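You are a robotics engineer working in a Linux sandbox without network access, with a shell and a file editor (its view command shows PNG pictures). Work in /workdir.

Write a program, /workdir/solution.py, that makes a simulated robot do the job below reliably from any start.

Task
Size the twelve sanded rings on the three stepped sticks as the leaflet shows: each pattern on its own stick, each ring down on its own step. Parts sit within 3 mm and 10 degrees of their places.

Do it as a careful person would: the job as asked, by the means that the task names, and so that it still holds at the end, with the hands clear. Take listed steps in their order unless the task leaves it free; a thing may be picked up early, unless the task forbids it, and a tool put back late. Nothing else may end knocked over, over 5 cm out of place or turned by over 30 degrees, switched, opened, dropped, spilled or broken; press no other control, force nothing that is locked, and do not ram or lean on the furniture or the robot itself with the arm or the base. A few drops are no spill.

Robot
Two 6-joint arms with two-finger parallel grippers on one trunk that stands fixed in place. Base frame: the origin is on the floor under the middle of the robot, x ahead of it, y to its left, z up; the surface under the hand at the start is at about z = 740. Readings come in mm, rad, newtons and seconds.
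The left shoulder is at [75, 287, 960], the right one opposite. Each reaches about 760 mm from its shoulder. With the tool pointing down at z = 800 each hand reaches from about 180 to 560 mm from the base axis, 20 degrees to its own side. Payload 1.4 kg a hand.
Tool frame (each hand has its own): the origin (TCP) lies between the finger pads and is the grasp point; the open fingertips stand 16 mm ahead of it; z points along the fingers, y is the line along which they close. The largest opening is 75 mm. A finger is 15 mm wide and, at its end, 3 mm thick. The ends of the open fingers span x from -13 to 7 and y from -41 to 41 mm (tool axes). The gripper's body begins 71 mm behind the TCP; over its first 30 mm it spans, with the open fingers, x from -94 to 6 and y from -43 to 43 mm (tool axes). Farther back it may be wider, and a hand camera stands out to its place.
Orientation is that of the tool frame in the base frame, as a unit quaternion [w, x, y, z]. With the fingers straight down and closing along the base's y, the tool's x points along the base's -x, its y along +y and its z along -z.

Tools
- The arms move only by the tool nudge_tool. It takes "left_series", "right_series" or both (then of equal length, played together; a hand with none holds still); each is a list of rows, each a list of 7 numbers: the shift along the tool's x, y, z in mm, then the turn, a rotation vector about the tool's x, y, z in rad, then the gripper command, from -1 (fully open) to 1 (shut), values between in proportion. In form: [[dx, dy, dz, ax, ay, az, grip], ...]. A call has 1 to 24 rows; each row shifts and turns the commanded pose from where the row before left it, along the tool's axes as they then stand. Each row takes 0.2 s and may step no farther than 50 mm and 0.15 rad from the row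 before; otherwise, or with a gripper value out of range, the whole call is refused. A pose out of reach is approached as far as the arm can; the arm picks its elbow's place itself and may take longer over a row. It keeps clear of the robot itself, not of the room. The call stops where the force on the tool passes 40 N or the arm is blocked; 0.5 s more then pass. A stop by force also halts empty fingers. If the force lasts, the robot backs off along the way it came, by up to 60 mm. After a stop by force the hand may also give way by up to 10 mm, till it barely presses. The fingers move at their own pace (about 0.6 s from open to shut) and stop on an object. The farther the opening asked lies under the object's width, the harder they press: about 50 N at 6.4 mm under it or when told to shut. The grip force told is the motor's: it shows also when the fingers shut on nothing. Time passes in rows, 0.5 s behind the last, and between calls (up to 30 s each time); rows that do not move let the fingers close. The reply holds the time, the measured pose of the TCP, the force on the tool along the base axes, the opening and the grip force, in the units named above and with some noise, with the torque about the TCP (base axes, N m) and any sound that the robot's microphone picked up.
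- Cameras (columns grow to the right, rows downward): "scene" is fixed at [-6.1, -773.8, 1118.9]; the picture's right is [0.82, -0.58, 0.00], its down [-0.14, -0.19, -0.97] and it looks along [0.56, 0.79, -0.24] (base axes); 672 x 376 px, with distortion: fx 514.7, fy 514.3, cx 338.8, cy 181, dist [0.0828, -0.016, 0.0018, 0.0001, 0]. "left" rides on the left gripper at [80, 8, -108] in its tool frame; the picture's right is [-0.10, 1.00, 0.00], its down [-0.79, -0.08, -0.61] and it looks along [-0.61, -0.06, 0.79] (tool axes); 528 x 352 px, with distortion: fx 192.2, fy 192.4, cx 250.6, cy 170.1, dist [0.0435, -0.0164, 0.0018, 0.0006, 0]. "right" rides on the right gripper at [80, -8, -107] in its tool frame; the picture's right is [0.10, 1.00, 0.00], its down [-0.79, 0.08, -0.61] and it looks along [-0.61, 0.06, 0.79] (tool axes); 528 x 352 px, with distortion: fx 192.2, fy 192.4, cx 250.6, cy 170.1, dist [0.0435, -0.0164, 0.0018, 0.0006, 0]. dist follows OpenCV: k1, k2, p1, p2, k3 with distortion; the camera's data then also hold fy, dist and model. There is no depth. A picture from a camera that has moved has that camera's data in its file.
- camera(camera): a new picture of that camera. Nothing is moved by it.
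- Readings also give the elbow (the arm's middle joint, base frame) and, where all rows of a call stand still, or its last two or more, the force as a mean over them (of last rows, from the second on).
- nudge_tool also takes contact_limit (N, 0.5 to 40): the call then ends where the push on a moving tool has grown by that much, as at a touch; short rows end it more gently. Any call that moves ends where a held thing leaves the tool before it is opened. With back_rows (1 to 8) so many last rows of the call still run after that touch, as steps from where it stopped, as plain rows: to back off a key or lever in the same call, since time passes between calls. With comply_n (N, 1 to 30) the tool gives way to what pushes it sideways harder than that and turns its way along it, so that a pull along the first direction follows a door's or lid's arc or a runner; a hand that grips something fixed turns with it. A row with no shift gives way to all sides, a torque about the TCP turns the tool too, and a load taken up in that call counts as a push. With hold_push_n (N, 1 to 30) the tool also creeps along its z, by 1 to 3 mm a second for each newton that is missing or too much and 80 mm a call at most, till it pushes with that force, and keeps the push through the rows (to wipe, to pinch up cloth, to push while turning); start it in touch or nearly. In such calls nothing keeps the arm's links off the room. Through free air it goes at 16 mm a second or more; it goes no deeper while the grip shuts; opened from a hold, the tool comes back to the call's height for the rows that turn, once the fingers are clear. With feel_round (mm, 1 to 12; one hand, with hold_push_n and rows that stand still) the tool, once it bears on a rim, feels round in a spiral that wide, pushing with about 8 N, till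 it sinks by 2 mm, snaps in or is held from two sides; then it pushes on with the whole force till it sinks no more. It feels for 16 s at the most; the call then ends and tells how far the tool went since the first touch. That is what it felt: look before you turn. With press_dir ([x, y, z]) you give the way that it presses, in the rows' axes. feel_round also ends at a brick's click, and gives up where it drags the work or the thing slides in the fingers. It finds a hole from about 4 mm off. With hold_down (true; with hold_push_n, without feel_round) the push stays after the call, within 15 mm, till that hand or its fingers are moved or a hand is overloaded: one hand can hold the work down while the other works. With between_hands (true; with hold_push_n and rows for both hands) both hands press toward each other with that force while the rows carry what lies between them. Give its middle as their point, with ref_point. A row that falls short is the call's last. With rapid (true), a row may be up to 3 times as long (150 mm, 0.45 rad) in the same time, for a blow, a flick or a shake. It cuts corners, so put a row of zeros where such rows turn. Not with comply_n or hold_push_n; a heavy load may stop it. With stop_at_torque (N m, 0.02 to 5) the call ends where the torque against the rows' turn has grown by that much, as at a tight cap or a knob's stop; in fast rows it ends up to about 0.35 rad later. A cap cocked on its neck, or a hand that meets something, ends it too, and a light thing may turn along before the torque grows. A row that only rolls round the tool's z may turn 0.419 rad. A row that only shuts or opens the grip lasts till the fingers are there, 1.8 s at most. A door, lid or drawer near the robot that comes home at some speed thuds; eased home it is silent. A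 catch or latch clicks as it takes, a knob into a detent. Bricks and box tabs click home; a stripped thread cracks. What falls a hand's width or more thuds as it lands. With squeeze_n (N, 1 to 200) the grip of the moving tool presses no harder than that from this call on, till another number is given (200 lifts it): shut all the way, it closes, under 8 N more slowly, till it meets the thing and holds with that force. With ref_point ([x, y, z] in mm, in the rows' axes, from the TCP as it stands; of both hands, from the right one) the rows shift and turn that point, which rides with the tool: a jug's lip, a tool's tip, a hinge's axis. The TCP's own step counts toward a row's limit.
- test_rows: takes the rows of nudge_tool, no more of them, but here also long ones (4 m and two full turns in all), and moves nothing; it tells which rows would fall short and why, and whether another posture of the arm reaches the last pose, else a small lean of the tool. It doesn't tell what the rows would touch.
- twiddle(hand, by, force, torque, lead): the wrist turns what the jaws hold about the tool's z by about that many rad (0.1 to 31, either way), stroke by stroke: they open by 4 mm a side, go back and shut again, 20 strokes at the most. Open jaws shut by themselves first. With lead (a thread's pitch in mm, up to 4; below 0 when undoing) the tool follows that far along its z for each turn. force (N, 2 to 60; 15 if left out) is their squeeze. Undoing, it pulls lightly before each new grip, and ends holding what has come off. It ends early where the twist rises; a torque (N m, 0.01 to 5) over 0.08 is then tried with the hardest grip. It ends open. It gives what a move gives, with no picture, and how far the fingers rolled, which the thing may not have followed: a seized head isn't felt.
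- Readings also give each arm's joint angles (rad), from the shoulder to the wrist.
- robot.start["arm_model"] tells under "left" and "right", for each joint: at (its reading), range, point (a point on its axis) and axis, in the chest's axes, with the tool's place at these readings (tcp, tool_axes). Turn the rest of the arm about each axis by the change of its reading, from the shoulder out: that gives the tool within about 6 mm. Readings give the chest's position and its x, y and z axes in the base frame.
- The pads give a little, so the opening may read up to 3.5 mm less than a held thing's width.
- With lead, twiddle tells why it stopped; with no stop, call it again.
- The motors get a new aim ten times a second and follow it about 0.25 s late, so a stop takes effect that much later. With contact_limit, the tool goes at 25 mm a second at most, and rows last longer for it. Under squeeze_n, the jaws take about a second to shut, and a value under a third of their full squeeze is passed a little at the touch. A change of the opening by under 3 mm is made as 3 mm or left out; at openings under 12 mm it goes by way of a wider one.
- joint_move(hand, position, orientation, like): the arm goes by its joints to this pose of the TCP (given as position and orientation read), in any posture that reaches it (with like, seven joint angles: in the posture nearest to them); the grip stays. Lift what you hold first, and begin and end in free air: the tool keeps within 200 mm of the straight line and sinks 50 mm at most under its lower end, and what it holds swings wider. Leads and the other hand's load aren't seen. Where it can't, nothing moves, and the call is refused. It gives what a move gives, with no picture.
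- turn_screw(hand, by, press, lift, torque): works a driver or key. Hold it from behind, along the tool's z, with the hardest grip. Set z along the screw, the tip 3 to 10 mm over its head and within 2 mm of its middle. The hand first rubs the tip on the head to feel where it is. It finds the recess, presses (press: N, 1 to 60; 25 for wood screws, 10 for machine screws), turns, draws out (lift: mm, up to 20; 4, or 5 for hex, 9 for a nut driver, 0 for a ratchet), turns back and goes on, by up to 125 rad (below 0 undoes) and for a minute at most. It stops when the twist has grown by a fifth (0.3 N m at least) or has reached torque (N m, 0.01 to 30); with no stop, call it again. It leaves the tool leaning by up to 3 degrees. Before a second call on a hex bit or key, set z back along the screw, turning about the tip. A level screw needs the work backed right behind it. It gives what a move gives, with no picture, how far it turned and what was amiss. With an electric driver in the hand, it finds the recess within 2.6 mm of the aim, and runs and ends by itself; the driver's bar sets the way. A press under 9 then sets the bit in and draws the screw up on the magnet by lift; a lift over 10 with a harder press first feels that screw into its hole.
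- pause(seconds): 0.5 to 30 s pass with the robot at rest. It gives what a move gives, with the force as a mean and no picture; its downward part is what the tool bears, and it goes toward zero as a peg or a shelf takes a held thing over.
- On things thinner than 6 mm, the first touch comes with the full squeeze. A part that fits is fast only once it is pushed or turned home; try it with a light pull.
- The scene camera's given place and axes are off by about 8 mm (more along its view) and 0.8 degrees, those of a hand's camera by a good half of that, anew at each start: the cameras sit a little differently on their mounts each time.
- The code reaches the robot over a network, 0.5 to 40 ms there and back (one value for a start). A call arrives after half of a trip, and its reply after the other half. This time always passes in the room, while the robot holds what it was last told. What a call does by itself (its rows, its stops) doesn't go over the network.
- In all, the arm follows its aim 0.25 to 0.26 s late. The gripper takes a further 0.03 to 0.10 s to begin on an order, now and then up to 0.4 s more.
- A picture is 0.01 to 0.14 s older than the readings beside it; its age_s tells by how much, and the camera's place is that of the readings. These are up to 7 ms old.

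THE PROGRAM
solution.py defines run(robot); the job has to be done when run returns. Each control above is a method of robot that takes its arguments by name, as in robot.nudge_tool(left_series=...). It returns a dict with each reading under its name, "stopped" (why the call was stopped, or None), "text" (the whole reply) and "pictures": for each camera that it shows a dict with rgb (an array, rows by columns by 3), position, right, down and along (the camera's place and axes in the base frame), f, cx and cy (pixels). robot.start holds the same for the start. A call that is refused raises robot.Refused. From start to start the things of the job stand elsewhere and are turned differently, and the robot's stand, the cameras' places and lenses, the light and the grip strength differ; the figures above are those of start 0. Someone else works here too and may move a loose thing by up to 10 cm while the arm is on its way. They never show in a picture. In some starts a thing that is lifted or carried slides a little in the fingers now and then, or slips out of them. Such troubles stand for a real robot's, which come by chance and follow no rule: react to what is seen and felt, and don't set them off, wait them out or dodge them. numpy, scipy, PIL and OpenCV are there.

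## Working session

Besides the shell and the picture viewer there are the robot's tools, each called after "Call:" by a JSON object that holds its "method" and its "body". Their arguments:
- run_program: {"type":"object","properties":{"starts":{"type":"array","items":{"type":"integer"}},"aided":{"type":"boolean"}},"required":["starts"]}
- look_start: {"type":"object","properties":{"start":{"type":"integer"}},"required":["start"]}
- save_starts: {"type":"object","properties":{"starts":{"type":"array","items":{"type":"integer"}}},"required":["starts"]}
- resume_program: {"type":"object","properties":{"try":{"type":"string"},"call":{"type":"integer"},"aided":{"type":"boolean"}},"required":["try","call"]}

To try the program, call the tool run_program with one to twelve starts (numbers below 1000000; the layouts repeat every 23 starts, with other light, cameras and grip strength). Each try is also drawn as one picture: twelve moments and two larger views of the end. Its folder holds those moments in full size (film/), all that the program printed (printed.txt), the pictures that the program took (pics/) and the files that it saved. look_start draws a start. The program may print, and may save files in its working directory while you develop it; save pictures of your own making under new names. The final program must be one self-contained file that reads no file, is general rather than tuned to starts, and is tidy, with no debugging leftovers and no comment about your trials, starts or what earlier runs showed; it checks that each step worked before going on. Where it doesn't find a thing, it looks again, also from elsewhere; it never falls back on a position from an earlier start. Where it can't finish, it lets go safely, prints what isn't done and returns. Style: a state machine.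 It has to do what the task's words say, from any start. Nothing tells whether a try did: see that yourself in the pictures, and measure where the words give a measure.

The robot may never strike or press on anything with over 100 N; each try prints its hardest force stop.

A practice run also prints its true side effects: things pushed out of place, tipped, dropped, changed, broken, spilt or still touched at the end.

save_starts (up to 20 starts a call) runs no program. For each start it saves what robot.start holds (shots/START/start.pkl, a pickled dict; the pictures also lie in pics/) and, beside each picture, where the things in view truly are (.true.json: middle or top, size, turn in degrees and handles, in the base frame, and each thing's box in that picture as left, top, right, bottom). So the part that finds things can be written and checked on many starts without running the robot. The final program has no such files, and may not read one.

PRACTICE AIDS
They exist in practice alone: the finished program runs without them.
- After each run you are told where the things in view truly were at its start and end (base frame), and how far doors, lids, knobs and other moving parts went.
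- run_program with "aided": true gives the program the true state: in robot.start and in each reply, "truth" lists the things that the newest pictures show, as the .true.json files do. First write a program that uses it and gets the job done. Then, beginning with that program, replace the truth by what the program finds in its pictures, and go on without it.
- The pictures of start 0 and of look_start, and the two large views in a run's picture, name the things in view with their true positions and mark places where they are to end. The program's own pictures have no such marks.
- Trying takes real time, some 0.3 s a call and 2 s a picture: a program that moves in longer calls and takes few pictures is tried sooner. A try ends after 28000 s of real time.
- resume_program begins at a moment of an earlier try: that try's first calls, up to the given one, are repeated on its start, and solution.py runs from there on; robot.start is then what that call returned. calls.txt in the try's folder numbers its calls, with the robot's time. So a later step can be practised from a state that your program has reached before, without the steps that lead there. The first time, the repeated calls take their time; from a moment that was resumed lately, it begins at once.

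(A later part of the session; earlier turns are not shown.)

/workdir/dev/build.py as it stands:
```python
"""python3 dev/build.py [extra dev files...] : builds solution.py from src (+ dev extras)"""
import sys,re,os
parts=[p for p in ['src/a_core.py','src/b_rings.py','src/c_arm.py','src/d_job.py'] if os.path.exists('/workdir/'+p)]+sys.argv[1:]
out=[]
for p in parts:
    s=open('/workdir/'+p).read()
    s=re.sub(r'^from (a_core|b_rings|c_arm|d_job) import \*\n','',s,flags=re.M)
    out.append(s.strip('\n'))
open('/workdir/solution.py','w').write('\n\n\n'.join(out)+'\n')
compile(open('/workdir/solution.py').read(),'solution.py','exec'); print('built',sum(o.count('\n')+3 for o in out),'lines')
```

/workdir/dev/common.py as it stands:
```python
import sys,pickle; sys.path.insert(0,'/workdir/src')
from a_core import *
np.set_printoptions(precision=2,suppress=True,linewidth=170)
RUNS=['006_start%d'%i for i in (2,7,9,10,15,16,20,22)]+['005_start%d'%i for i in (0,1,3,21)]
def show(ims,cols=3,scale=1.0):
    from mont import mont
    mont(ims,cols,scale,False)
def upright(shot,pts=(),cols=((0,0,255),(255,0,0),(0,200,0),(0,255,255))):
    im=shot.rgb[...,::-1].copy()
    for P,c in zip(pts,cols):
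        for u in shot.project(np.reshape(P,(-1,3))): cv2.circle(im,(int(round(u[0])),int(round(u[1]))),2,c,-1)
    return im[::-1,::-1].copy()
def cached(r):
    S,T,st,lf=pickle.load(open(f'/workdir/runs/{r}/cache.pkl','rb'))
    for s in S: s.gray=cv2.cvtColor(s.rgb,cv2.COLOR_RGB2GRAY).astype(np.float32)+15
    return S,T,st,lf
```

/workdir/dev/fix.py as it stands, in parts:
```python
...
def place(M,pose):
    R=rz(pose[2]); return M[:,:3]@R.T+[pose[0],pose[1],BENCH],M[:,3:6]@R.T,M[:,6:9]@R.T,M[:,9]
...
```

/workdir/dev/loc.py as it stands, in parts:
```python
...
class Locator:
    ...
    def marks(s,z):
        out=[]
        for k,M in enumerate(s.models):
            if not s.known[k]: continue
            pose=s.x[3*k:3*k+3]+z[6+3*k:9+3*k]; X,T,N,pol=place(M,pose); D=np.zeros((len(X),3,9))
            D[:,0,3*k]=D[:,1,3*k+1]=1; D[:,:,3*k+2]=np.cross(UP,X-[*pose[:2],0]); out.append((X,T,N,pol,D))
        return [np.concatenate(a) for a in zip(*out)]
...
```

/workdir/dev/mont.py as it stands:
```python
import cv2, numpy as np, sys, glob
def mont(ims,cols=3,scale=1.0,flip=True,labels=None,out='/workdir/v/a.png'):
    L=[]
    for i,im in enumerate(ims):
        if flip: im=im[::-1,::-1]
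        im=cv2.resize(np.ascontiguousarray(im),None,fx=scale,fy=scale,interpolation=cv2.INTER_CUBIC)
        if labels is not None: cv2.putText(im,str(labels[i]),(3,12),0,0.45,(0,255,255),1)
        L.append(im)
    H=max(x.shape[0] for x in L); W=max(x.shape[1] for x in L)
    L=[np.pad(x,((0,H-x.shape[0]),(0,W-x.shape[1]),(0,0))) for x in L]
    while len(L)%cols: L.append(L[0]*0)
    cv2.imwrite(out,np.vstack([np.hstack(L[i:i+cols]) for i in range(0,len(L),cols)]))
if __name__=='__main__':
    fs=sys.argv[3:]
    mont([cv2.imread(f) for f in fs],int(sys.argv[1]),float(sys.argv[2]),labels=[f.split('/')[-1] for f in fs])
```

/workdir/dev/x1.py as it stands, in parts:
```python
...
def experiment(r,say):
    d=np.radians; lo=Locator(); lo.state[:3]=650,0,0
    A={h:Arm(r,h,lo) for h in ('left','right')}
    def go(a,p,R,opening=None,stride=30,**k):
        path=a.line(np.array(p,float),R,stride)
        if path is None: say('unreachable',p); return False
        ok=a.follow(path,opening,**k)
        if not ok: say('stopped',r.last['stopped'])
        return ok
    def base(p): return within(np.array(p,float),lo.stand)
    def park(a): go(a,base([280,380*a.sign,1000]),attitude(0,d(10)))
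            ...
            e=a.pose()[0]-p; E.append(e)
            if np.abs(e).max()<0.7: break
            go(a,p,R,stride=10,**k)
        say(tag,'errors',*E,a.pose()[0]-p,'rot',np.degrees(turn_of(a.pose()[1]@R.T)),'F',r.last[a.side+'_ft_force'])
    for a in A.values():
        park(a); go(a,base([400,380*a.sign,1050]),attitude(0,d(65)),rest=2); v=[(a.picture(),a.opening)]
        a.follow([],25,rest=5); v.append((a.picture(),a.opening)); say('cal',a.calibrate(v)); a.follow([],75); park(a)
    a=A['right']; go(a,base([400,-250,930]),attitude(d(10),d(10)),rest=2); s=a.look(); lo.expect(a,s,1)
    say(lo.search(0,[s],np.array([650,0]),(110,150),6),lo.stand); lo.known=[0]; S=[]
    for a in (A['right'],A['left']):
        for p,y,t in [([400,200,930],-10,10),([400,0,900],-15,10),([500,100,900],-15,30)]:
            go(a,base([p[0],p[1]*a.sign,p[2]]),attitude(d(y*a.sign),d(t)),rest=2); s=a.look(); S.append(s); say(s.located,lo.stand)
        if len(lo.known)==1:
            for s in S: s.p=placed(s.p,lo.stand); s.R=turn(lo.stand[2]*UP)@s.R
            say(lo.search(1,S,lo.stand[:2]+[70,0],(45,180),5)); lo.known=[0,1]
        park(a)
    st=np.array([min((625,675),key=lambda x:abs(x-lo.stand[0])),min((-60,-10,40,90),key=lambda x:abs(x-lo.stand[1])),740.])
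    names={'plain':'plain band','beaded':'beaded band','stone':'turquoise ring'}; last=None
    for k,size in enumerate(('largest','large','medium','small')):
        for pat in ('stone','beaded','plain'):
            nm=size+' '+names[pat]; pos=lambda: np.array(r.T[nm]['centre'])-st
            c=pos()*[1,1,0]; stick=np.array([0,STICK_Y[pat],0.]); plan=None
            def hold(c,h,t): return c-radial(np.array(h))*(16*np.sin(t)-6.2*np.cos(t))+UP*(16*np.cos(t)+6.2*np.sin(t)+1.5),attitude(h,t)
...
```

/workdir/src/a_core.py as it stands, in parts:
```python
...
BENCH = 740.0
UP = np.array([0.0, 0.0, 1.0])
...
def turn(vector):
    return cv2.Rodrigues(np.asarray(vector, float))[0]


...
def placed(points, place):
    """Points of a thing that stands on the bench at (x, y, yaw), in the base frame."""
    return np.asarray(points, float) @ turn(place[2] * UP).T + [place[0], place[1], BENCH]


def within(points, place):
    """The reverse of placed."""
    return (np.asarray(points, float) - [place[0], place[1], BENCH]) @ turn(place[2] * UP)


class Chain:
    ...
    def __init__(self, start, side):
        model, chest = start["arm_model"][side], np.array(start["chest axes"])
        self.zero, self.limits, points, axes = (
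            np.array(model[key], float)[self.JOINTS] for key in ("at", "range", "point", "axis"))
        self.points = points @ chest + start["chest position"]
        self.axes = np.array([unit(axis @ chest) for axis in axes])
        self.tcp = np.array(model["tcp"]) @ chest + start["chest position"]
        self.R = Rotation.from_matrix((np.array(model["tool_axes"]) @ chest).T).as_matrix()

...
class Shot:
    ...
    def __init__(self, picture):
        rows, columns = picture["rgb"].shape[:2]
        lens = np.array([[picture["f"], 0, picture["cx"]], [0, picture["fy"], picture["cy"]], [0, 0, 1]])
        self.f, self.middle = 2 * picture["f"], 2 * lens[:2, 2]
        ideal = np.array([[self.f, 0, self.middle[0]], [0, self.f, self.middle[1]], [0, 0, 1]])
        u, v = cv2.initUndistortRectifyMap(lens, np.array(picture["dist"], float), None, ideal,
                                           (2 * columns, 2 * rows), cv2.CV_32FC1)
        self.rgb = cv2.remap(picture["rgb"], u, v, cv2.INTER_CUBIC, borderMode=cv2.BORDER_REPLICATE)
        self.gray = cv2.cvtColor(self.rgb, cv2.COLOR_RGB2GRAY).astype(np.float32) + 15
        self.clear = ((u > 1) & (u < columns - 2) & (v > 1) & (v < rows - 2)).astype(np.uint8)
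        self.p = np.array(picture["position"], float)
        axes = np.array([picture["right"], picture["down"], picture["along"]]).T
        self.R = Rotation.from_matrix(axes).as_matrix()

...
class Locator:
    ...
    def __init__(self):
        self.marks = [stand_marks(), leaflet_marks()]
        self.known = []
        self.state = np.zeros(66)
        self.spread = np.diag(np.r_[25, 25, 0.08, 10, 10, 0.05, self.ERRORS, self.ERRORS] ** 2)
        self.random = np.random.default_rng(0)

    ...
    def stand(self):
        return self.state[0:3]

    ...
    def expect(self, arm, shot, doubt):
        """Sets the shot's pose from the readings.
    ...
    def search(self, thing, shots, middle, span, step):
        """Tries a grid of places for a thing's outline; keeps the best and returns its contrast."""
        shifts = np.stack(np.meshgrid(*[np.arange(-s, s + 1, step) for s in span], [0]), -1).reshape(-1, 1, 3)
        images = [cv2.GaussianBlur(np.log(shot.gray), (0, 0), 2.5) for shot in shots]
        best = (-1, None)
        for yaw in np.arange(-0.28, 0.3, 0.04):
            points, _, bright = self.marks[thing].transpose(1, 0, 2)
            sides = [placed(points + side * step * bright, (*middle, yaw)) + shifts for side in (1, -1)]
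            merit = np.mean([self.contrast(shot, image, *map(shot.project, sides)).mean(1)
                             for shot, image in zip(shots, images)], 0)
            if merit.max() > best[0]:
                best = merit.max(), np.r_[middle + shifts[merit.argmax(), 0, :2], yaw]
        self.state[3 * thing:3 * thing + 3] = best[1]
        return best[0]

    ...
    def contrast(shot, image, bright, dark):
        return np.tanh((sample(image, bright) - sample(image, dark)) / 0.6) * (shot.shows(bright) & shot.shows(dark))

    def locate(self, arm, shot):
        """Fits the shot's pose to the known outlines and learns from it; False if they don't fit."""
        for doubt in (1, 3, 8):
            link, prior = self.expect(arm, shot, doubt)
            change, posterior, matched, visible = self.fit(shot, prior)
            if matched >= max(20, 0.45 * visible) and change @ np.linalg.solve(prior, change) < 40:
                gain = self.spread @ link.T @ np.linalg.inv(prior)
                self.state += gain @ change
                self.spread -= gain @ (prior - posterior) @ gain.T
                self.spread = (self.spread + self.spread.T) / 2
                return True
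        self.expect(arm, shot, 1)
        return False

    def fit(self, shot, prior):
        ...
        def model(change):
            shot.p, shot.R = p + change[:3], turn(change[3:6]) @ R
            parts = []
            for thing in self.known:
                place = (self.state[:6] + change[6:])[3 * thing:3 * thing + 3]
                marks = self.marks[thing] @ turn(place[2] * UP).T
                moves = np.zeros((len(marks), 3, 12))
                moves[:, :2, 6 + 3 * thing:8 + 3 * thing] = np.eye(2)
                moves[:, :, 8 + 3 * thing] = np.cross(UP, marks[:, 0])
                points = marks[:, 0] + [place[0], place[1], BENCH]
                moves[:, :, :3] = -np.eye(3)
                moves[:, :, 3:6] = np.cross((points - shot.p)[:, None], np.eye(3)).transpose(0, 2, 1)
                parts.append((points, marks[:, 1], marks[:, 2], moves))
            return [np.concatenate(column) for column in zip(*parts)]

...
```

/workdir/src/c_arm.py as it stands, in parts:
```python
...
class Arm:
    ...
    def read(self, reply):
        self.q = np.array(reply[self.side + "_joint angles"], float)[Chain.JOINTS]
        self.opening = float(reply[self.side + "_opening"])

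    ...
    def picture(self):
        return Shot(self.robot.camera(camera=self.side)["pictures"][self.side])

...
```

Call:
{"method": "run_program", "body": {"starts": [0,2], "aided": true}}

```text
start 0: the program crashed; ended at 26 s after 16 calls; force stops 0; side effects: none; picture: runs/007_start0/film.png
truly, at the start (base frame, mm): largest plain band middle [517.0, 121.0, 745.0], turned 99.0 degrees; large plain band middle [479.0, -122.0, 745.0], turned 105.0 degrees; medium plain band middle [482.0, 33.0, 745.0], turned -5.0 degrees; small plain band middle [521.0, 199.0, 745.0], turned -5.0 degrees; largest beaded band middle [365.0, -143.0, 746.0], turned 76.0 degrees; large beaded band middle [511.0, -321.0, 746.0], turned -103.0 degrees; medium beaded band middle [343.0, -96.0, 746.0], turned 87.0 degrees; small beaded band middle [496.0, -259.0, 746.0], turned 173.0 degrees; largest turquoise ring middle [623.0, -203.0, 745.0], turned 110.0 degrees; large turquoise ring middle [553.0, -63.0, 746.0], turned -72.0 degrees; medium turquoise ring middle [352.0, 63.0, 745.0], turned -132.0 degrees; small turquoise ring middle [322.0, -52.0, 745.0], turned 62.0 degrees
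truly, at the end (base frame, mm): largest plain band middle [517.0, 121.0, 745.0], turned 99.0 degrees; large plain band middle [479.0, -122.0, 745.0], turned 105.0 degrees; medium plain band middle [482.0, 33.0, 745.0], turned -5.0 degrees; small plain band middle [521.0, 199.0, 745.0], turned -5.0 degrees; largest beaded band middle [365.0, -143.0, 746.0], turned 76.0 degrees; large beaded band middle [511.0, -321.0, 746.0], turned -103.0 degrees; medium beaded band middle [343.0, -96.0, 746.0], turned 87.0 degrees; small beaded band middle [496.0, -259.0, 746.0], turned 173.0 degrees; largest turquoise ring middle [623.0, -203.0, 745.0], turned 110.0 degrees; large turquoise ring middle [553.0, -63.0, 746.0], turned -72.0 degrees; medium turquoise ring middle [352.0, 63.0, 745.0], turned -132.0 degrees; small turquoise ring middle [322.0, -52.0, 745.0], turned 62.0 degrees; emery drum middle [462.0, -445.0, 774.0], turned -90.0 degrees; brass thumb nut middle [557.0, -360.0, 748.0], turned 90.0 degrees; brass thumb nut middle [557.0, -418.0, 748.0], turned 90.0 degrees; steel flange middle [462.0, -505.0, 765.0], turned -90.0 degrees
Traceback (most recent call last):
  File "solution.py", line 515, in run
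    try: experiment(r,say)
         ~~~~~~~~~~^^^^^^^
  File "solution.py", line 538, in experiment
    a=A['right']; go(a,base([400,-250,930]),attitude(d(10),d(10)),rest=2); s=a.look(); lo.expect(a,s,1)
                                                                             ~~~~~~^^
  File "solution.py", line 469, in look
    shot.located = self.locator.locate(self, shot)
                   ~~~~~~~~~~~~~~~~~~~^^^^^^^^^^^^
  File "solution.py", line 283, in locate
    change, posterior, matched, visible = self.fit(shot, prior)
                                          ~~~~~~~~^^^^^^^^^^^^^
  File "solution.py", line 318, in fit
    points, along, bright, moves = model(change)
    ^^^^^^^^^^^^^^^^^^^^^^^^^^^^
ValueError: not enough values to unpack (expected 4, got 0)

start 2: the program crashed; ended at 24 s after 16 calls; force stops 0; side effects: none; picture: runs/007_start2/film.png
truly, at the start (base frame, mm): largest plain band middle [517.0, 306.0, 745.0], turned -34.0 degrees; large plain band middle [323.0, -145.0, 745.0], turned 59.0 degrees; medium plain band middle [627.0, -344.0, 745.0], turned -63.0 degrees; small plain band middle [406.0, 197.0, 745.0], turned 146.0 degrees; largest beaded band middle [314.0, -59.0, 746.0], turned 85.0 degrees; large beaded band middle [438.0, -344.0, 746.0], turned -98.0 degrees; medium beaded band middle [384.0, 131.0, 746.0], turned -23.0 degrees; small beaded band middle [552.0, -14.0, 747.0], turned -53.0 degrees; largest turquoise ring middle [345.0, -191.0, 745.0], turned -1.0 degrees; large turquoise ring middle [358.0, 33.0, 745.0], turned 121.0 degrees; medium turquoise ring middle [599.0, -244.0, 745.0], turned -75.0 degrees; small turquoise ring middle [568.0, 209.0, 745.0], turned 22.0 degrees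; emery drum middle [462.0, -495.0, 774.0], turned -90.0 degrees; brass thumb nut middle [557.0, -410.0, 748.0], turned 90.0 degrees; brass thumb nut middle [557.0, -468.0, 748.0], turned 90.0 degrees; steel flange middle [462.0, -555.0, 765.0], turned -90.0 degrees
truly, at the end (base frame, mm): largest plain band middle [517.0, 306.0, 745.0], turned -34.0 degrees; large plain band middle [323.0, -145.0, 745.0], turned 59.0 degrees; medium plain band middle [627.0, -344.0, 745.0], turned -63.0 degrees; small plain band middle [406.0, 197.0, 745.0], turned 146.0 degrees; largest beaded band middle [314.0, -59.0, 746.0], turned 85.0 degrees; large beaded band middle [438.0, -344.0, 746.0], turned -98.0 degrees; medium beaded band middle [384.0, 131.0, 746.0], turned -23.0 degrees; small beaded band middle [552.0, -14.0, 747.0], turned -53.0 degrees; largest turquoise ring middle [345.0, -191.0, 745.0], turned -1.0 degrees; large turquoise ring middle [358.0, 33.0, 745.0], turned 121.0 degrees; medium turquoise ring middle [599.0, -244.0, 745.0], turned -75.0 degrees; small turquoise ring middle [568.0, 209.0, 745.0], turned 22.0 degrees; brass thumb nut middle [557.0, -410.0, 748.0], turned 90.0 degrees; emery drum middle [462.0, -495.0, 774.0], turned -90.0 degrees; brass thumb nut middle [557.0, -468.0, 748.0], turned 90.0 degrees; steel flange middle [462.0, -555.0, 765.0], turned -90.0 degrees
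Traceback (most recent call last):
  File "solution.py", line 515, in run
    try: experiment(r,say)
         ~~~~~~~~~~^^^^^^^
  File "solution.py", line 538, in experiment
    a=A['right']; go(a,base([400,-250,930]),attitude(d(10),d(10)),rest=2); s=a.look(); lo.expect(a,s,1)
                                                                             ~~~~~~^^
  File "solution.py", line 469, in look
    shot.located = self.locator.locate(self, shot)
                   ~~~~~~~~~~~~~~~~~~~^^^^^^^^^^^^
  File "solution.py", line 283, in locate
    change, posterior, matched, visible = self.fit(shot, prior)
                                          ~~~~~~~~^^^^^^^^^^^^^
  File "solution.py", line 318, in fit
    points, along, bright, moves = model(change)
    ^^^^^^^^^^^^^^^^^^^^^^^^^^^^
ValueError: not enough values to unpack (expected 4, got 0)
```

```bash
cd /workdir; python3 - <<'E'
s=open('src/a_core.py').read()
s=s.replace("+ [place[0], place[1], BENCH]\n\n\ndef within","+ [place[0], place[1], 0]\n\n\ndef within")
s=s.replace("- [place[0], place[1], BENCH]) @","- [place[0], place[1], 0]) @")
s=s.replace('''        self.points = points @ chest + start["chest position"]''','''        origin = start["chest position"] - BENCH * UP
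        self.points = points @ chest + origin''')
s=s.replace('''@ chest + start["chest position"]''','''@ chest + origin''')
s=s.replace('''self.p = np.array(picture["position"], float)''','''self.p = picture["position"] - BENCH * UP''')
s=s.replace("points = marks[:, 0] + [place[0], place[1], BENCH]","points = marks[:, 0] + [place[0], place[1], 0]")
s=s.replace("        self.state = np.zeros(66)\n","        self.state = np.r_[650.0, np.zeros(65)]\n")
s=s.replace('''"""Tries a grid of places for a thing's outline; keeps the best and returns its contrast."""''','''"""Tries a grid of places in the stand's frame for a thing; keeps the best and returns its contrast."""''')
s=s.replace('''                best = merit.max(), np.r_[middle + shifts[merit.argmax(), 0, :2], yaw]
''','''                spot = placed(np.r_[middle, 0] + shifts[merit.argmax(), 0], self.stand)
                best = merit.max(), np.r_[spot[:2], self.stand[2] + yaw]
''')
s=s.replace("for doubt in (1, 3, 8):","for doubt in (1, 3, 8) if self.known else ():")
open('src/a_core.py','w').write(s)
s=open('dev/x1.py').read()
s=s.replace("; lo.state[:3]=650,0,0","").replace("within(np.array(p,float),lo.stand)","within(p-BENCH*UP,lo.stand)").replace("; lo.expect(a,s,1)","").replace("np.array([650,0])","(0,0)")
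s=s.replace("            for s in S: s.p=placed(s.p,lo.stand); s.R=turn(lo.stand[2]*UP)@s.R\n","").replace("lo.stand[:2]+[70,0]","(70,0)")
open('dev/x1.py','w').write(s)
s=open('dev/common.py').read()
s=s.replace("+15\n    return S,T,st,lf","+15; s.p=within(s.p-BENCH*UP,st); s.R=turn(-st[2]*UP)@s.R\n    for t in T.values(): t['c']=within(np.array(t['centre'])-BENCH*UP,st)\n    return S,T,st,lf")
open('dev/common.py','w').write(s)
E
python3 dev/build.py dev/x1.py
```

```text
built 578 lines
```

Call:
{"method": "run_program", "body": {"starts": [0,2], "aided": true}}

```text
start 0: the program ran to its end; ended at 516 s after 427 calls; force stops 0; side effects: none; picture: runs/008_start0/film.png
truly, at the start (base frame, mm): largest plain band middle [517.0, 121.0, 745.0], turned 99.0 degrees; large plain band middle [479.0, -122.0, 745.0], turned 105.0 degrees; medium plain band middle [482.0, 33.0, 745.0], turned -5.0 degrees; small plain band middle [521.0, 199.0, 745.0], turned -5.0 degrees; largest beaded band middle [365.0, -143.0, 746.0], turned 76.0 degrees; large beaded band middle [511.0, -321.0, 746.0], turned -103.0 degrees; medium beaded band middle [343.0, -96.0, 746.0], turned 87.0 degrees; small beaded band middle [496.0, -259.0, 746.0], turned 173.0 degrees; largest turquoise ring middle [623.0, -203.0, 745.0], turned 110.0 degrees; large turquoise ring middle [553.0, -63.0, 746.0], turned -72.0 degrees; medium turquoise ring middle [352.0, 63.0, 745.0], turned -132.0 degrees; small turquoise ring middle [322.0, -52.0, 745.0], turned 62.0 degrees
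truly, at the end (base frame, mm): largest plain band middle [625.0, 75.0, 779.0], turned 94.0 degrees; large plain band middle [625.0, 75.0, 795.0], turned 132.0 degrees; medium plain band middle [625.0, 75.0, 812.0], turned 2.0 degrees; small plain band middle [625.0, 75.0, 829.0], turned -15.0 degrees; largest beaded band middle [625.0, -10.0, 780.0], turned 76.0 degrees; large beaded band middle [625.0, -10.0, 797.0], turned -72.0 degrees; medium beaded band middle [625.0, -10.0, 814.0], turned 74.0 degrees; small beaded band middle [625.0, -10.0, 831.0], turned -165.0 degrees; largest turquoise ring middle [627.0, -94.0, 779.0], turned 120.0 degrees; large turquoise ring middle [623.0, -95.0, 796.0], turned -70.0 degrees; medium turquoise ring middle [624.0, -93.0, 813.0], turned -162.0 degrees; small turquoise ring middle [626.0, -97.0, 830.0], turned 38.0 degrees; emery drum middle [462.0, -445.0, 774.0], turned -90.0 degrees; steel flange middle [462.0, -505.0, 765.0], turned -90.0 degrees; hard felt wheel middle [462.0, -570.0, 772.0], turned -90.0 degrees; brass thumb nut middle [557.0, -360.0, 748.0], turned 90.0 degrees

start 2: the program ran to its end; ended at 475 s after 405 calls; force stops 1, the hardest at 40 N; side effects: none; picture: runs/008_start2/film.png
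truly, at the start (base frame, mm): largest plain band middle [517.0, 306.0, 745.0], turned -34.0 degrees; large plain band middle [323.0, -145.0, 745.0], turned 59.0 degrees; medium plain band middle [627.0, -344.0, 745.0], turned -63.0 degrees; small plain band middle [406.0, 197.0, 745.0], turned 146.0 degrees; largest beaded band middle [314.0, -59.0, 746.0], turned 85.0 degrees; large beaded band middle [438.0, -344.0, 746.0], turned -98.0 degrees; medium beaded band middle [384.0, 131.0, 746.0], turned -23.0 degrees; small beaded band middle [552.0, -14.0, 747.0], turned -53.0 degrees; largest turquoise ring middle [345.0, -191.0, 745.0], turned -1.0 degrees; large turquoise ring middle [358.0, 33.0, 745.0], turned 121.0 degrees; medium turquoise ring middle [599.0, -244.0, 745.0], turned -75.0 degrees; small turquoise ring middle [568.0, 209.0, 745.0], turned 22.0 degrees; emery drum middle [462.0, -495.0, 774.0], turned -90.0 degrees; brass thumb nut middle [557.0, -410.0, 748.0], turned 90.0 degrees; brass thumb nut middle [557.0, -468.0, 748.0], turned 90.0 degrees; steel flange middle [462.0, -555.0, 765.0], turned -90.0 degrees
truly, at the end (base frame, mm): largest plain band middle [625.0, 25.0, 779.0], turned -64.0 degrees; large plain band middle [625.0, 25.0, 795.0], turned 87.0 degrees; medium plain band middle [625.0, 25.0, 812.0], turned -31.0 degrees; small plain band middle [625.0, 25.0, 829.0], turned 137.0 degrees; largest beaded band middle [625.0, -60.0, 780.0], turned 65.0 degrees; large beaded band middle [625.0, -60.0, 797.0], turned -65.0 degrees; medium beaded band middle [625.0, -60.0, 814.0], turned -52.0 degrees; small beaded band middle [552.0, -14.0, 747.0], turned -53.0 degrees; largest turquoise ring middle [624.0, -147.0, 779.0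], turned -25.0 degrees; large turquoise ring middle [627.0, -145.0, 796.0], turned 88.0 degrees; medium turquoise ring middle [623.0, -146.0, 813.0], turned -65.0 degrees; small turquoise ring middle [568.0, 209.0, 745.0], turned 22.0 degrees; emery drum middle [462.0, -495.0, 774.0], turned -90.0 degrees; steel flange middle [462.0, -555.0, 765.0], turned -90.0 degrees; brass thumb nut middle [557.0, -410.0, 748.0], turned 90.0 degrees; hard felt wheel middle [462.0, -620.0, 772.0], turned -90.0 degrees
```

```bash
cd /workdir; cut -c1-210 runs/008_start2/log.txt | sed "s/'name': //; s/'size.*'yaw'/yaw/; s/, 'foot_top_z[^}]*//" | head -120
```

```text
5 cal True
12 cal True
16 0.29519013 [660. -66.  -0.]
18 True [633.6 -74.   -0.1]
20 True [625.4 -61.7   0. ]
22 True [626.3 -59.9   0. ]
22 0.30152324
25 True [626.6 -60.1   0. ]
27 True [626.6 -60.6   0. ]
29 True [627.1 -60.7  -0. ]
30 == largest turquoise ring [-280. -131.    0.] right [40.  20.7 15.2]
36 low errors [-3.7 -0.1 -1.8] [6.9 1.2 2.7] [-3.  -0.4 -1.6] rot [ 0.   0.5 -0.3] F [1.0, -1.0, 0.4]
39 grasp errors [-3.  -0.4  6.4] [1.6 1.2 0.4] [6.  2.4 3.3] [-0.2  0.   0.3] [-0.2  0.   0.3] rot [ 0.1 -0.1 -0.1] F [1.2, 0.4, 0.6]
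40 located True [-0.1  0.1  0.6]
41 opening 25.1 14.3 [-2. -4.  6.]
43 lifted 25.1 {'largest turquoise ring', 'centre': [347.0, -193.0, 778.0], yaw: -15.0, 'tilt': 1} [ 7.8 -3.3 11.1]
49 above errors [ 1.9  2.9 13.6] [-0.8  0.7  1.5] [-0.6  0.6 -2.2] [-0.2  0.7 -1.7] [-0.4 -0.9 -2.9] rot [-0.3  0.3 -0.2] F [2.3, 1.1, -0.4]
50 located True ring [ -6.  -3. 140.] 1 -25.0
54 above2 errors [-1.4 -0.9 -0.2] [-1.  -0.6 -0.9] [-0.8 -1.  -0.4] [-0.6  1.1 -0.5] [-0.6 -0.3 -0.1] rot [0.1 0.2 0. ] F [1.2, 0.0, 0.5]
56 down 110 err [0.6 0.9 3.2] ring [ -4.  -2. 119.] 0 F [0.0, 0.4, 0.6] 25.1
58 down 47.0 err [1.5 0.5 3.1] ring [-2. -1. 56.] 2 F [0.4, 0.3, 1.3] 25.1
60 down 34.0 err [2.6 0.7 3.1] ring [-1. -2. 43.] 2 F [1.6, -0.1, 1.2] 25.1
63 released [-1. -2. 39.] 0 -25.0
64 == largest beaded band [-311.    1.    0.] right [40.  43.  22.8]
70 low errors [-1.  -1.6 -1. ] [-1.1 -1.1 -1. ] [-1.  -1.6 -1. ] rot [-0.4  0.   0.2] F [-1.5, 0.6, -1.8]
72 grasp errors [-1.  -1.6  7. ] [0.2 0.4 1.2] [-0.5 -0.6  0.1] [-0.5 -0.6  0.1] rot [-0.1 -0.   0.1] F [-3.3, -3.1, 5.7]
73 located True [-0.8 -0.3  0.3]
74 opening 25.1 14.2 [ 0. -1.  6.]
76 lifted 25.1 {'largest beaded band', 'centre': [313.0, -61.0, 776.0], yaw: 85.0, 'tilt': 0} [ 3.4 -1.3 12.5]
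82 above errors [-1.1  4.3  7.5] [0.2 1.3 1.4] [0.1 1.3 0.8] [-0.1  1.6  0.7] [0.1 1.3 0.7] rot [0.1 0.2 0.4] F [1.8, 0.3, 0.1]
83 located True ring [ -2.   2. 145.] 0 65.0
87 above2 errors [-0.4  1.4  3.8] [-1.1  0.7 -0.1] [-1.3  0.6 -0.5] [-1.3  0.6 -0.5] [-1.3  0.6 -0.5] rot [-0.1  0.3  0.4] F [2.4, 0.9, -0.1]
89 down 110 err [-0.5  0.5  0.9] ring [ -1.   1. 118.] 0 F [0.3, -0.6, -0.1] 25.1
91 down 47.0 err [ 0.4 -0.5  1.9] ring [ 0.  0. 56.] 0 F [0.3, 0.1, 0.7] 25.1
93 down 34.0 err [-0.5  0.4  0.2] ring [ 0.  0. 41.] 0 F [1.1, 0.7, 1.3] 25.1
96 released [ 0.  0. 40.] 0 65.0
97 == largest plain band [-108.  366.    0.] left [ 40.    0.8 -25.9]
103 low errors [ 1.1 -0.1  1.2] [-0.7 -0.3 -0.5] [-0.7 -0.3 -0.5] rot [0.  0.2 0.1] F [0.0, 0.5, 1.5]
104 grasp errors [-0.7 -0.3  7.5] [ 0.3 -0.   0.3] [ 0.3 -0.   0.3] rot [ 0.  -0.1 -0. ] F [-0.2, -1.5, 1.2]
105 located True [0.2 0.  0.7]
106 opening 25.5 7.9 [ 0. -1.  5.]
108 lifted 25.5 {'largest plain band', 'centre': [514.0, 305.0, 768.0], yaw: -34.0, 'tilt': 1} [ 5.3 -0.3 14.3]
114 above errors [3.8 0.4 9.4] [ -3.8   3.6 -13.3] [-1.1  2.3 -8. ] [ 1.4 -0.7 -0.6] [-4.1  2.7 -0.2] rot [ 0.2  0.7 -0.1] F [-0.4, 0.7, -1.3]
115 located True ring [ -5.   3. 139.] 1 -61.0
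119 above2 errors [-4.3  2.8  1.3] [ 1.  -0.3  4.7] [-1.6  0.6 -0.2] [-1.3  1.8  1.2] [ 0.1 -1.4  7.4] rot [-0.5 -0.3 -0.3] F [-1.1, 0.6, 0.1]
121 down 110 err [-0.9  0.7 -1. ] ring [ -2.   0. 112.] 0 F [1.5, -0.9, 0.5] 25.5
123 down 47.0 err [ 0.6 -1.6  4.9] ring [ 0. -1. 57.] 8 F [-0.1, -0.7, 0.7] 25.5
125 down 34.0 err [ 2.   0.2 10.2] ring [ 0.  0. 50.] 8 F [-0.4, 0.0, 3.1] 25.5
128 released [ 0.  0. 50.] 8 -64.0
129 == large turquoise ring [-267.   93.    0.] right [40.  47.9 15.2]
136 low errors [-1.5 -3.2 -1.5] [ 0.  -1.8 -1. ] [2.  1.9 1.6] rot [ 0.3 -0.2 -0. ] F [-0.5, -1.0, 1.1]
137 grasp errors [2.  1.9 9.6] [ 0.2 -0.3  0.7] [ 0.2 -0.3  0.7] rot [-0.2  0.1 -0. ] F [-0.5, -1.6, 4.4]
138 located True [ 0.1 -0.3  0.5]
139 opening 23.2 12.1 [ 1. -1.  6.]
141 lifted 23.2 {'large turquoise ring', 'centre': [361.0, 32.0, 776.0], yaw: 121.0, 'tilt': 0} [ 4.7  0.3 13.1]
147 above errors [3.1 0.9 7.1] [2.9 1.3 2.9] [ 1.1 -1.4 -1.7] [-1.5 -0.5 -5.6] [ 0.9  0.6 -1.9] rot [-0.1  0.1  0.1] F [1.4, 0.9, -1.1]
148 located True ring [  1.   0. 142.] 0 88.0
152 above2 errors [0.8 0.6 1.1] [ 0.4 -0.7 -2.9] [-0.1  0.1 -2.5] [-0.1  0.5 -2.5] [-0.4 -0.5 -2.3] rot [-0.3  0.2  0.1] F [-0.8, -0.1, -0.4]
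154 down 110 err [-2.  -1.4  0.4] ring [ -2.  -1. 117.] 0 F [0.5, -0.1, 0.7] 23.2
156 down 65.0 err [1.  1.  1.1] ring [ 1.  0. 73.] 2 F [-0.2, -0.6, 1.7] 23.2
158 down 52.0 err [ 2.  -0.6  0.3] ring [ 2.  0. 59.] 2 F [0.3, -0.3, -0.3] 23.2
161 released [ 2.  0. 56.] 0 88.0
162 == large beaded band [-187. -284.    0.] right [40.  -6.7 22.9]
168 low errors [-2.4  0.6 -0.9] [-2.1 -0.4 -0.7] [-0.9  0.2 -0.1] rot [-0.1  0.2  0.1] F [-1.7, 0.2, 0.2]
171 grasp errors [-0.9  0.2  7.9] [-0.8 -0.6  0.5] [-1.   0.8 -0.1] [0.4 0.1 0.2] [0.4 0.1 0.2] rot [ 0.  -0.1 -0.1] F [-1.4, 0.4, 1.5]
172 located True [0.6 0.1 0.3]
173 opening 22.8 15.3 [0. 0. 6.]
175 lifted 22.8 {'large beaded band', 'centre': [437.0, -344.0, 777.0], yaw: -98.0, 'tilt': 0} [ 3.6 -0.  12. ]
181 above errors [ 1.2 -1.4  3.7] [ 2.6 -1.   3.8] [ 1.3 -0.6 -1.7] [-3.1 -1.3 -6.1] [ 1.8 -2.  -1.5] rot [-0.  -0.1 -0.3] F [-0.4, -0.1, -0.1]
182 located True ring [ -1.  -1. 142.] 0 -68.0
186 above2 errors [ 1.5 -1.9  1.3] [-0.3  0.8 -0. ] [-0.2 -1.2 -2.2] [-0.8 -1.7 -2. ] [-0.8  1.  -0.2] rot [0.1 0.2 0.2] F [-5.9, -2.8, -0.7]
188 down 110 err [-0.9 -1.9  1.2] ring [ -3.   0. 118.] 0 F [-0.8, 0.1, 1.7] 22.8
190 down 65.0 err [0.2 1.  2.5] ring [-1.  1. 74.] 0 F [0.2, -0.7, 1.3] 22.8
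192 down 52.0 err [ 1.5 -0.8  5. ] ring [ 0.  0. 65.] 4 F [-0.2, -1.0, 3.4] 23.2
195 released [ 0.  0. 57.] 0 -65.0
196 == large plain band [-302.  -85.    0.] left [ 40.  -59.4 -26. ]
203 low errors [2.5 1.9 0.8] [ 2.4  0.8 -0.6] [ 0.4  0.6 -1.3] rot [ 0.4 -0.4 -0.6] F [0.5, -1.1, -0.5]
207 grasp errors [0.4 0.6 6.7] [0.7 0.2 0.3] [ 1.3 -0.1 -0.3] [ 0.8 -0.2 -0.2] [ 1.3 -0.4 -0.2] rot [ 0.1 -0.6 -0.4] F [0.8, -0.9, 0.1]
208 located True [ 1.3 -0.4 -0.3]
209 opening 23.2 8.9 [0. 0. 5.]
211 lifted 23.2 {'large plain band', 'centre': [323.0, -144.0, 770.0], yaw: 59.0, 'tilt': 1} [ 4.5 -1.1 13. ]
217 above errors [ 0.1 -3.6 11.1] [ 2.5 -1.5  5.6] [-1.4  0.5 -8.4] [-2.3  0.5 -6.5] [ 2.7 -0.3  5.1] rot [-0.1 -0.8 -0.2] F [-2.3, 1.7, -2.0]
218 located True ring [  3.   0. 149.] 1 92.0
222 above2 errors [ 2.7 -0.2  8. ] [-1.1 -1.1 -2.2] [0.8 0.9 2.4] [-0.8 -2.2  0.1] [-0.5  1.  -1.9] rot [ 0.2  0.1 -0.3] F [1.2, -1.3, -0.6]
224 down 110 err [ 1.6 -0.7  5.9] ring [  2.   1. 121.] 0 F [-0.4, 0.7, 0.2] 23.2
226 down 65.0 err [0.6 0.8 4.5] ring [ 0.  0. 75.] 0 F [0.4, 0.6, 1.7] 23.2
228 down 52.0 err [ 0.  -1.1  5.7] ring [ 0.  0. 64.] 5 F [-0.9, -0.1, 4.0] 23.2
231 released [ 0.  0. 55.] 1 87.0
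232 == medium turquoise ring [ -26. -184.    0.] right [40.   5.8 15.2]
239 low errors [-5.3 -1.1 -4.9] [-1.  -0.4 -2.5] [-2.3  0.9 -2.6] rot [0.1 0.6 0.1] F [-1.5, -0.8, -0.7]
243 grasp errors [-2.3  0.9  5.4] [ 3.9 -0.2  5. ] [ 0.3  0.7 -0.5] [-0.3 -1.2 -0.4] [-0.8 -0.1 -0.6] rot [0.1 0.1 0. ] F [-0.3, 0.0, -0.1]
244 located True [-0.8 -0.1 -0.6]
245 opening 21.3 11.7 [0. 0. 6.]
247 lifted 21.3 {'medium turquoise ring', 'centre': [595.0, -244.0, 769.0], yaw: -74.0, 'tilt': 1} [ 3.6  1.1 12.9]
253 above errors [ 1.  -1.5  2.1] [ 0.3  0.8 -0.8] [-0.2  0.5 -2.1] [-0.2  0.6 -2.1] [-0.2  0.6 -2.1] rot [0.1 0.4 0. ] F [2.4, 0.9, 0.2]
254 located True ring [  0.   0. 142.] 0 -65.0
258 above2 errors [-0.2  0.5  0.9] [-0.9  0.3 -1. ] [-0.9  0.3 -1. ] [-1.4  0.1 -1.7] [-1.4  0.1 -1.7] rot [0.1 0.6 0. ] F [3.7, 0.6, -0.4]
260 down 110 err [-1.9 -0.1 -0.9] ring [ -2.   0. 115.] 1 F [0.7, -0.3, 0.2] 21.3
262 down 83.0 err [-0.8  0.   1.1] ring [-1.  0. 90.] 0 F [1.9, 0.3, 2.3] 21.3
264 down 70.0 err [-1.5  0.2  5.4] ring [-2. -1. 83.] 5 F [-2.5, -1.0, 4.6] 21.3
267 released [-2. -1. 73.] 0 -65.0
268 == medium beaded band [-241.  191.    0.] right [40.  52.9 22.9]
274 low errors [ 0.2 -1.6 -3.3] [-0.8 -0.8 -1.9] [ 1.5  1.4 -0.1] rot [ 0.2 -0.5 -0.1] F [1.9, 0.7, -0.5]
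278 grasp errors [1.5 1.4 7.9] [2.8 2.  2.8] [0.4 2.3 0.3] [ 2.  -1.1  0.8] [1.5 3.6 2.5] rot [ 0.6 -0.4  0.2] F [2.8, 3.2, -1.9]
279 located True [1.5 3.6 2.4]
280 opening 21.3 11.6 [-1.  0.  6.]
282 lifted 21.3 {'medium beaded band', 'centre': [382.0, 130.0, 775.0], yaw: -23.0, 'tilt': 0} [ 7.1  1.9 10.9]
288 above errors [1.  0.2 8.4] [-1.  -0.3 -4. ] [-1.2  0.2 -0.5] [1.  0.  0.7] [-0.   0.   0.1] rot [ 0.2  0.  -0.1] F [-1.1, -0.8, 1.0]
289 located True ring [ -3.  -2. 143.] 1 -53.0
290 above2 errors [-0.  -0.   3.1] [ 0.5 -0.1  0.7] [ 0.5 -0.1  0.7] rot [ 0.2 -0.  -0.1] F [1.3, 0.6, 0.4]
292 down 110 err [0.7 0.2 3.2] ring [ -2.  -2. 119.] 0 F [-0.4, 0.2, 1.8] 21.3
294 down 83.0 err [2.2 0.6 3.9] ring [-1. -1. 93.] 1 F [0.5, 0.7, 0.8] 21.3
296 down 70.0 err [2.9 0.8 4.1] ring [ 0.  0. 80.] 3 F [-0.5, -0.9, 2.0] 21.3
299 released [ 0.  0. 74.] 0 -52.0
300 == medium plain band [   2. -284.    0.] right [45.  -4.5 29.8]
306 low errors [1.6 0.9 1. ] [ 0.5  0.9 -0.2] [-2.5  0.5 -2.1] rot [ 0.2  0.6 -0.1] F [1.9, 0.7, -0.8]
308 grasp errors [-2.5  0.5  5.9] [3.9 0.1 6. ] [ 0.2 -0.7 -0.4] [ 0.2 -0.7 -0.4] rot [ 0.1  0.2 -0. ] F [-1.5, -0.5, 2.2]
309 located True [ 0.3 -0.6 -0.4]
310 opening 20.9 14.7 [0. 0. 5.]
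312 lifted 20.9 {'medium plain band', 'centre': [628.0, -344.0, 771.0], yaw: -63.0, 'tilt': 0} [ 3.9 -0.5 13.2]
```

View /workdir/runs/008_start0/film.png

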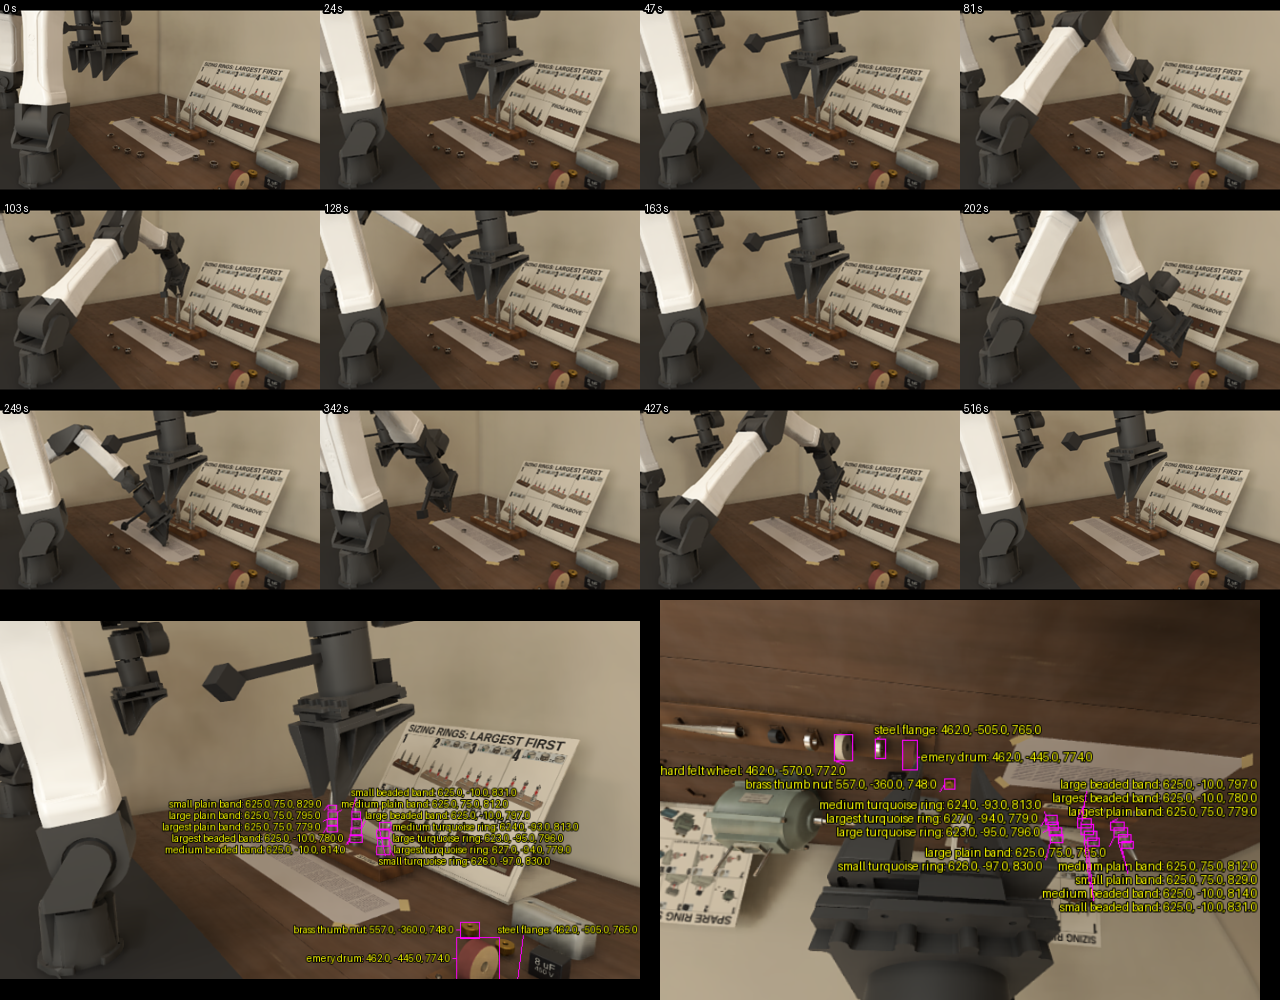

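```bash
cd /workdir; cut -c1-190 runs/008_start2/log.txt | sed "s/'name': //; s/'size.*'yaw'/yaw/; s/, 'foot_top_z[^}]*//" | tail -n +121 | grep -v 'above\|low err'; grep -h '==\|released\|down [3-9]' runs/008_start0/log.txt | cut -c1-110; grep -h 'opening' runs/008_start0/log.txt | cut -d' ' -f3 | xargs
```

```text
319 located True ring [ -2.  -2. 144.] 1 -29.0
325 down 110 err [ 0.6 -0.8  1.3] ring [  0.  -1. 117.] 1 F [0.3, 0.4, 0.4] 20.9
327 down 83.0 err [1.1 0.8 3.2] ring [ 1.  0. 91.] 1 F [0.1, 1.0, 0.7] 20.9
329 down 70.0 err [ 1.8 -0.1  6.8] ring [ 0.  0. 83.] 7 F [-1.5, -1.0, 2.7] 20.9
332 released [ 0.  0. 72.] 1 -31.0
333 small turquoise ring no plan [-57. 269.   0.]
333 == small beaded band [-73.  46.   0.] right [40.  30.  22.9]
343 grasp errors [ 1.  -0.6 15.4] [-0.  -0.1 13.1] [ 0.9 -0.7 12.9] [ 1.7 -1.2 12. ] [ 1.5 -0.8 10.5] rot [-1.3 -0.6 -0.9] F [-23.2, -10.6, 28.7]
344 located True [ 1.5 -0.8 10.6]
345 opening 28.9 0.0 [0. 0. 7.]
347 lifted 0.0 {'small beaded band', 'centre': [552.0, -14.0, 747.0], yaw: -53.0, 'tilt': 0} [19.4 -1.2 25.6]
354 located True ring [-73.  46.   7.] 0 -53.0
360 down 110 err [ 0.3  1.  20. ] ring [-73.  46.   7.] 0 F [-2.5, -0.4, 10.8] 0.0
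362 down 101.0 err [ 0.2  1.4 27.3] ring [-73.  46.   7.] 0 F [-6.2, -3.0, 15.0] 0.0
364 down 88.0 err [25.6 13.2 11.8] ring [-73.  46.   7.] 0 F [-0.6, -0.7, 8.1] 0.0
367 released [-73.  46.   7.] 0 -53.0
368 == small plain band [-219.  257.    0.] left [ 40.  -16.7 -26. ]
379 grasp errors [2.4 0.4 8.5] [ 0.9 -0.3 -0.7] [-0.2  0.1 -1.2] [-0.2  0.1 -1.3] [-1.1  0.4 -1.7] rot [ 0.1  0.2 -0.2] F [1.1, -0.2, 0.4]
380 located True [-0.8  0.3 -1.5]
381 opening 19.0 14.5 [0. 0. 5.]
383 lifted 19.0 {'small plain band', 'centre': [407.0, 197.0, 774.0], yaw: 146.0, 'tilt': 0} [ 3.2 -0.5 12.9]
390 located True ring [  1.  -2. 144.] 0 137.0
396 down 110 err [-1.2  0.3 -2.1] ring [ -1.   0. 115.] 0 F [-1.7, 1.2, 0.3] 19.0
398 down 101.0 err [ 0.5 -1.   6. ] ring [  1.  -1. 113.] 0 F [0.3, 1.1, 1.7] 19.0
400 down 88.0 err [-0.3 -0.1  0.4] ring [ 0.  0. 95.] 0 F [0.4, -0.3, 1.1] 19.0
403 released [ 0.  0. 89.] 1 137.0
30 == largest turquoise ring [  -2. -193.    0.] right [40.  10.3 20.4]
55 down 47.0 err [1.  0.7 2.1] ring [ 1.  1. 56.] 1 F [0.7, 0.3, 2.8] 25.1
57 down 34.0 err [ 1.5 -1.1  1.6] ring [ 2.  1. 43.] 1 F [0.9, 0.3, 1.4] 25.1
60 released [ 2.  1. 39.] 0 120.0
61 == largest beaded band [-260. -133.    0.] right [45.  28.1 27.6]
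89 down 47.0 err [0.7 1.1 1.7] ring [ 0.  0. 54.] 1 F [0.7, 0.3, 1.5] 25.0
91 down 34.0 err [ 1.6 -0.8  1.6] ring [ 0.  0. 41.] 1 F [0.6, 0.1, 0.3] 25.0
94 released [ 0.  0. 40.] 0 76.0
95 == largest plain band [-108.  131.    0.] left [ 40.  -20.7 -21.2]
119 down 47.0 err [ 0.1 -0.2  2. ] ring [ 0.  0. 54.] 6 F [-0.1, 0.4, 1.2] 25.2
121 down 34.0 err [-0.1  0.4  8.8] ring [ 0.  0. 49.] 6 F [-1.4, 0.0, 4.0] 25.2
124 released [ 0.  0. 39.] 0 94.0
125 == large turquoise ring [-72. -53.   0.] right [40.  26.3 20.5]
151 down 65.0 err [-1.2 -1.5  0.7] ring [-1.  0. 72.] 6 F [-0.1, -0.4, 0.2] 23.0
153 down 52.0 err [-1.4 -0.5  7. ] ring [-1.  0. 67.] 6 F [-1.9, -0.4, 5.2] 23.0
156 released [-2.  0. 56.] 1 -70.0
157 == large beaded band [-114. -311.    0.] right [45.  -1.9 27.7]
185 down 65.0 err [ 0.6 -0.2  1.5] ring [ 1.  0. 73.] 1 F [0.5, -0.5, 2.6] 23.0
187 down 52.0 err [0.2 1.  6.8] ring [ 0.  0. 66.] 5 F [-1.5, -1.0, 3.8] 23.1
190 released [ 0.  0. 57.] 1 -72.0
191 == large plain band [-146. -112.    0.] left [ 40.  -44.8 -21.2]
221 down 65.0 err [-0.4  0.4  1.2] ring [ 0.  0. 72.] 1 F [-1.1, 0.5, 2.1] 23.2
223 down 52.0 err [-0.3 -0.1 -0. ] ring [ 0.  0. 58.] 3 F [0.6, 0.3, 1.0] 23.2
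226 released [ 0.  0. 55.] 1 132.0
227 == medium turquoise ring [-273.   73.    0.] right [40.  51.8 20.5]
257 down 83.0 err [3.1 2.3 3. ] ring [-1.  1. 90.] 4 F [-1.1, 0.1, 3.2] 24.6
259 down 70.0 err [3.3 2.7 4.1] ring [-1.  2. 78.] 3 F [0.4, 0.5, 0.4] 24.6
262 released [-1.  2. 73.] 1 -162.0
263 == medium beaded band [-282.  -86.    0.] right [45.  36.6 27.7]
292 down 83.0 err [-0.6  0.  -0.1] ring [ 0.  1. 90.] 1 F [0.1, 0.2, 2.8] 21.0
294 down 70.0 err [-0.5 -0.5  4.1] ring [ 0.  0. 82.] 5 F [-1.8, -1.0, 3.6] 20.9
297 released [ 0.  0. 74.] 0 74.0
298 == medium plain band [-143.   43.    0.] left [ 40.  -31.8 -21.3]
324 down 83.0 err [ 0.2 -0.5  0.7] ring [ 1.  0. 89.] 1 F [0.7, 0.4, 2.8] 21.1
326 down 70.0 err [-0.4 -0.1  5.7] ring [ 0.  0. 83.] 6 F [-1.7, 1.2, 2.5] 21.1
329 released [ 0.  0. 72.] 0 2.0
330 == small turquoise ring [-303.  -42.    0.] right [40.  44.2 20.5]
358 down 88.0 err [ 1.4 -1.1  0.4] ring [ 1. -1. 95.] 1 F [-0.2, 0.3, -0.1] 22.6
361 released [ 1. -2. 90.] 1 38.0
362 == small beaded band [-129. -249.    0.] right [45.   6.1 27.6]
388 down 88.0 err [-1.1 -1.1 -2.2] ring [ 0.  0. 93.] 0 F [1.4, 0.8, -0.9] 19.2
391 released [ 0.  0. 91.] 0 -165.0
392 == small plain band [-104.  209.    0.] left [ 40.  -11.8 -21.3]
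422 down 88.0 err [-0.8 -0.8  1. ] ring [ 0.  0. 94.] 1 F [-0.3, 0.7, 0.8] 19.1
425 released [ 0.  0. 89.] 1 -15.0
25.1 25.0 25.3 23.2 23.1 23.2 24.6 20.9 21.1 22.6 19.2 19.1
```

```bash
cd /workdir; python3 dev/mont.py 3 0.95 $(ls runs/008_start2/pics/*left.png | sed -n '7,15p')
```

```text
(no output)
```

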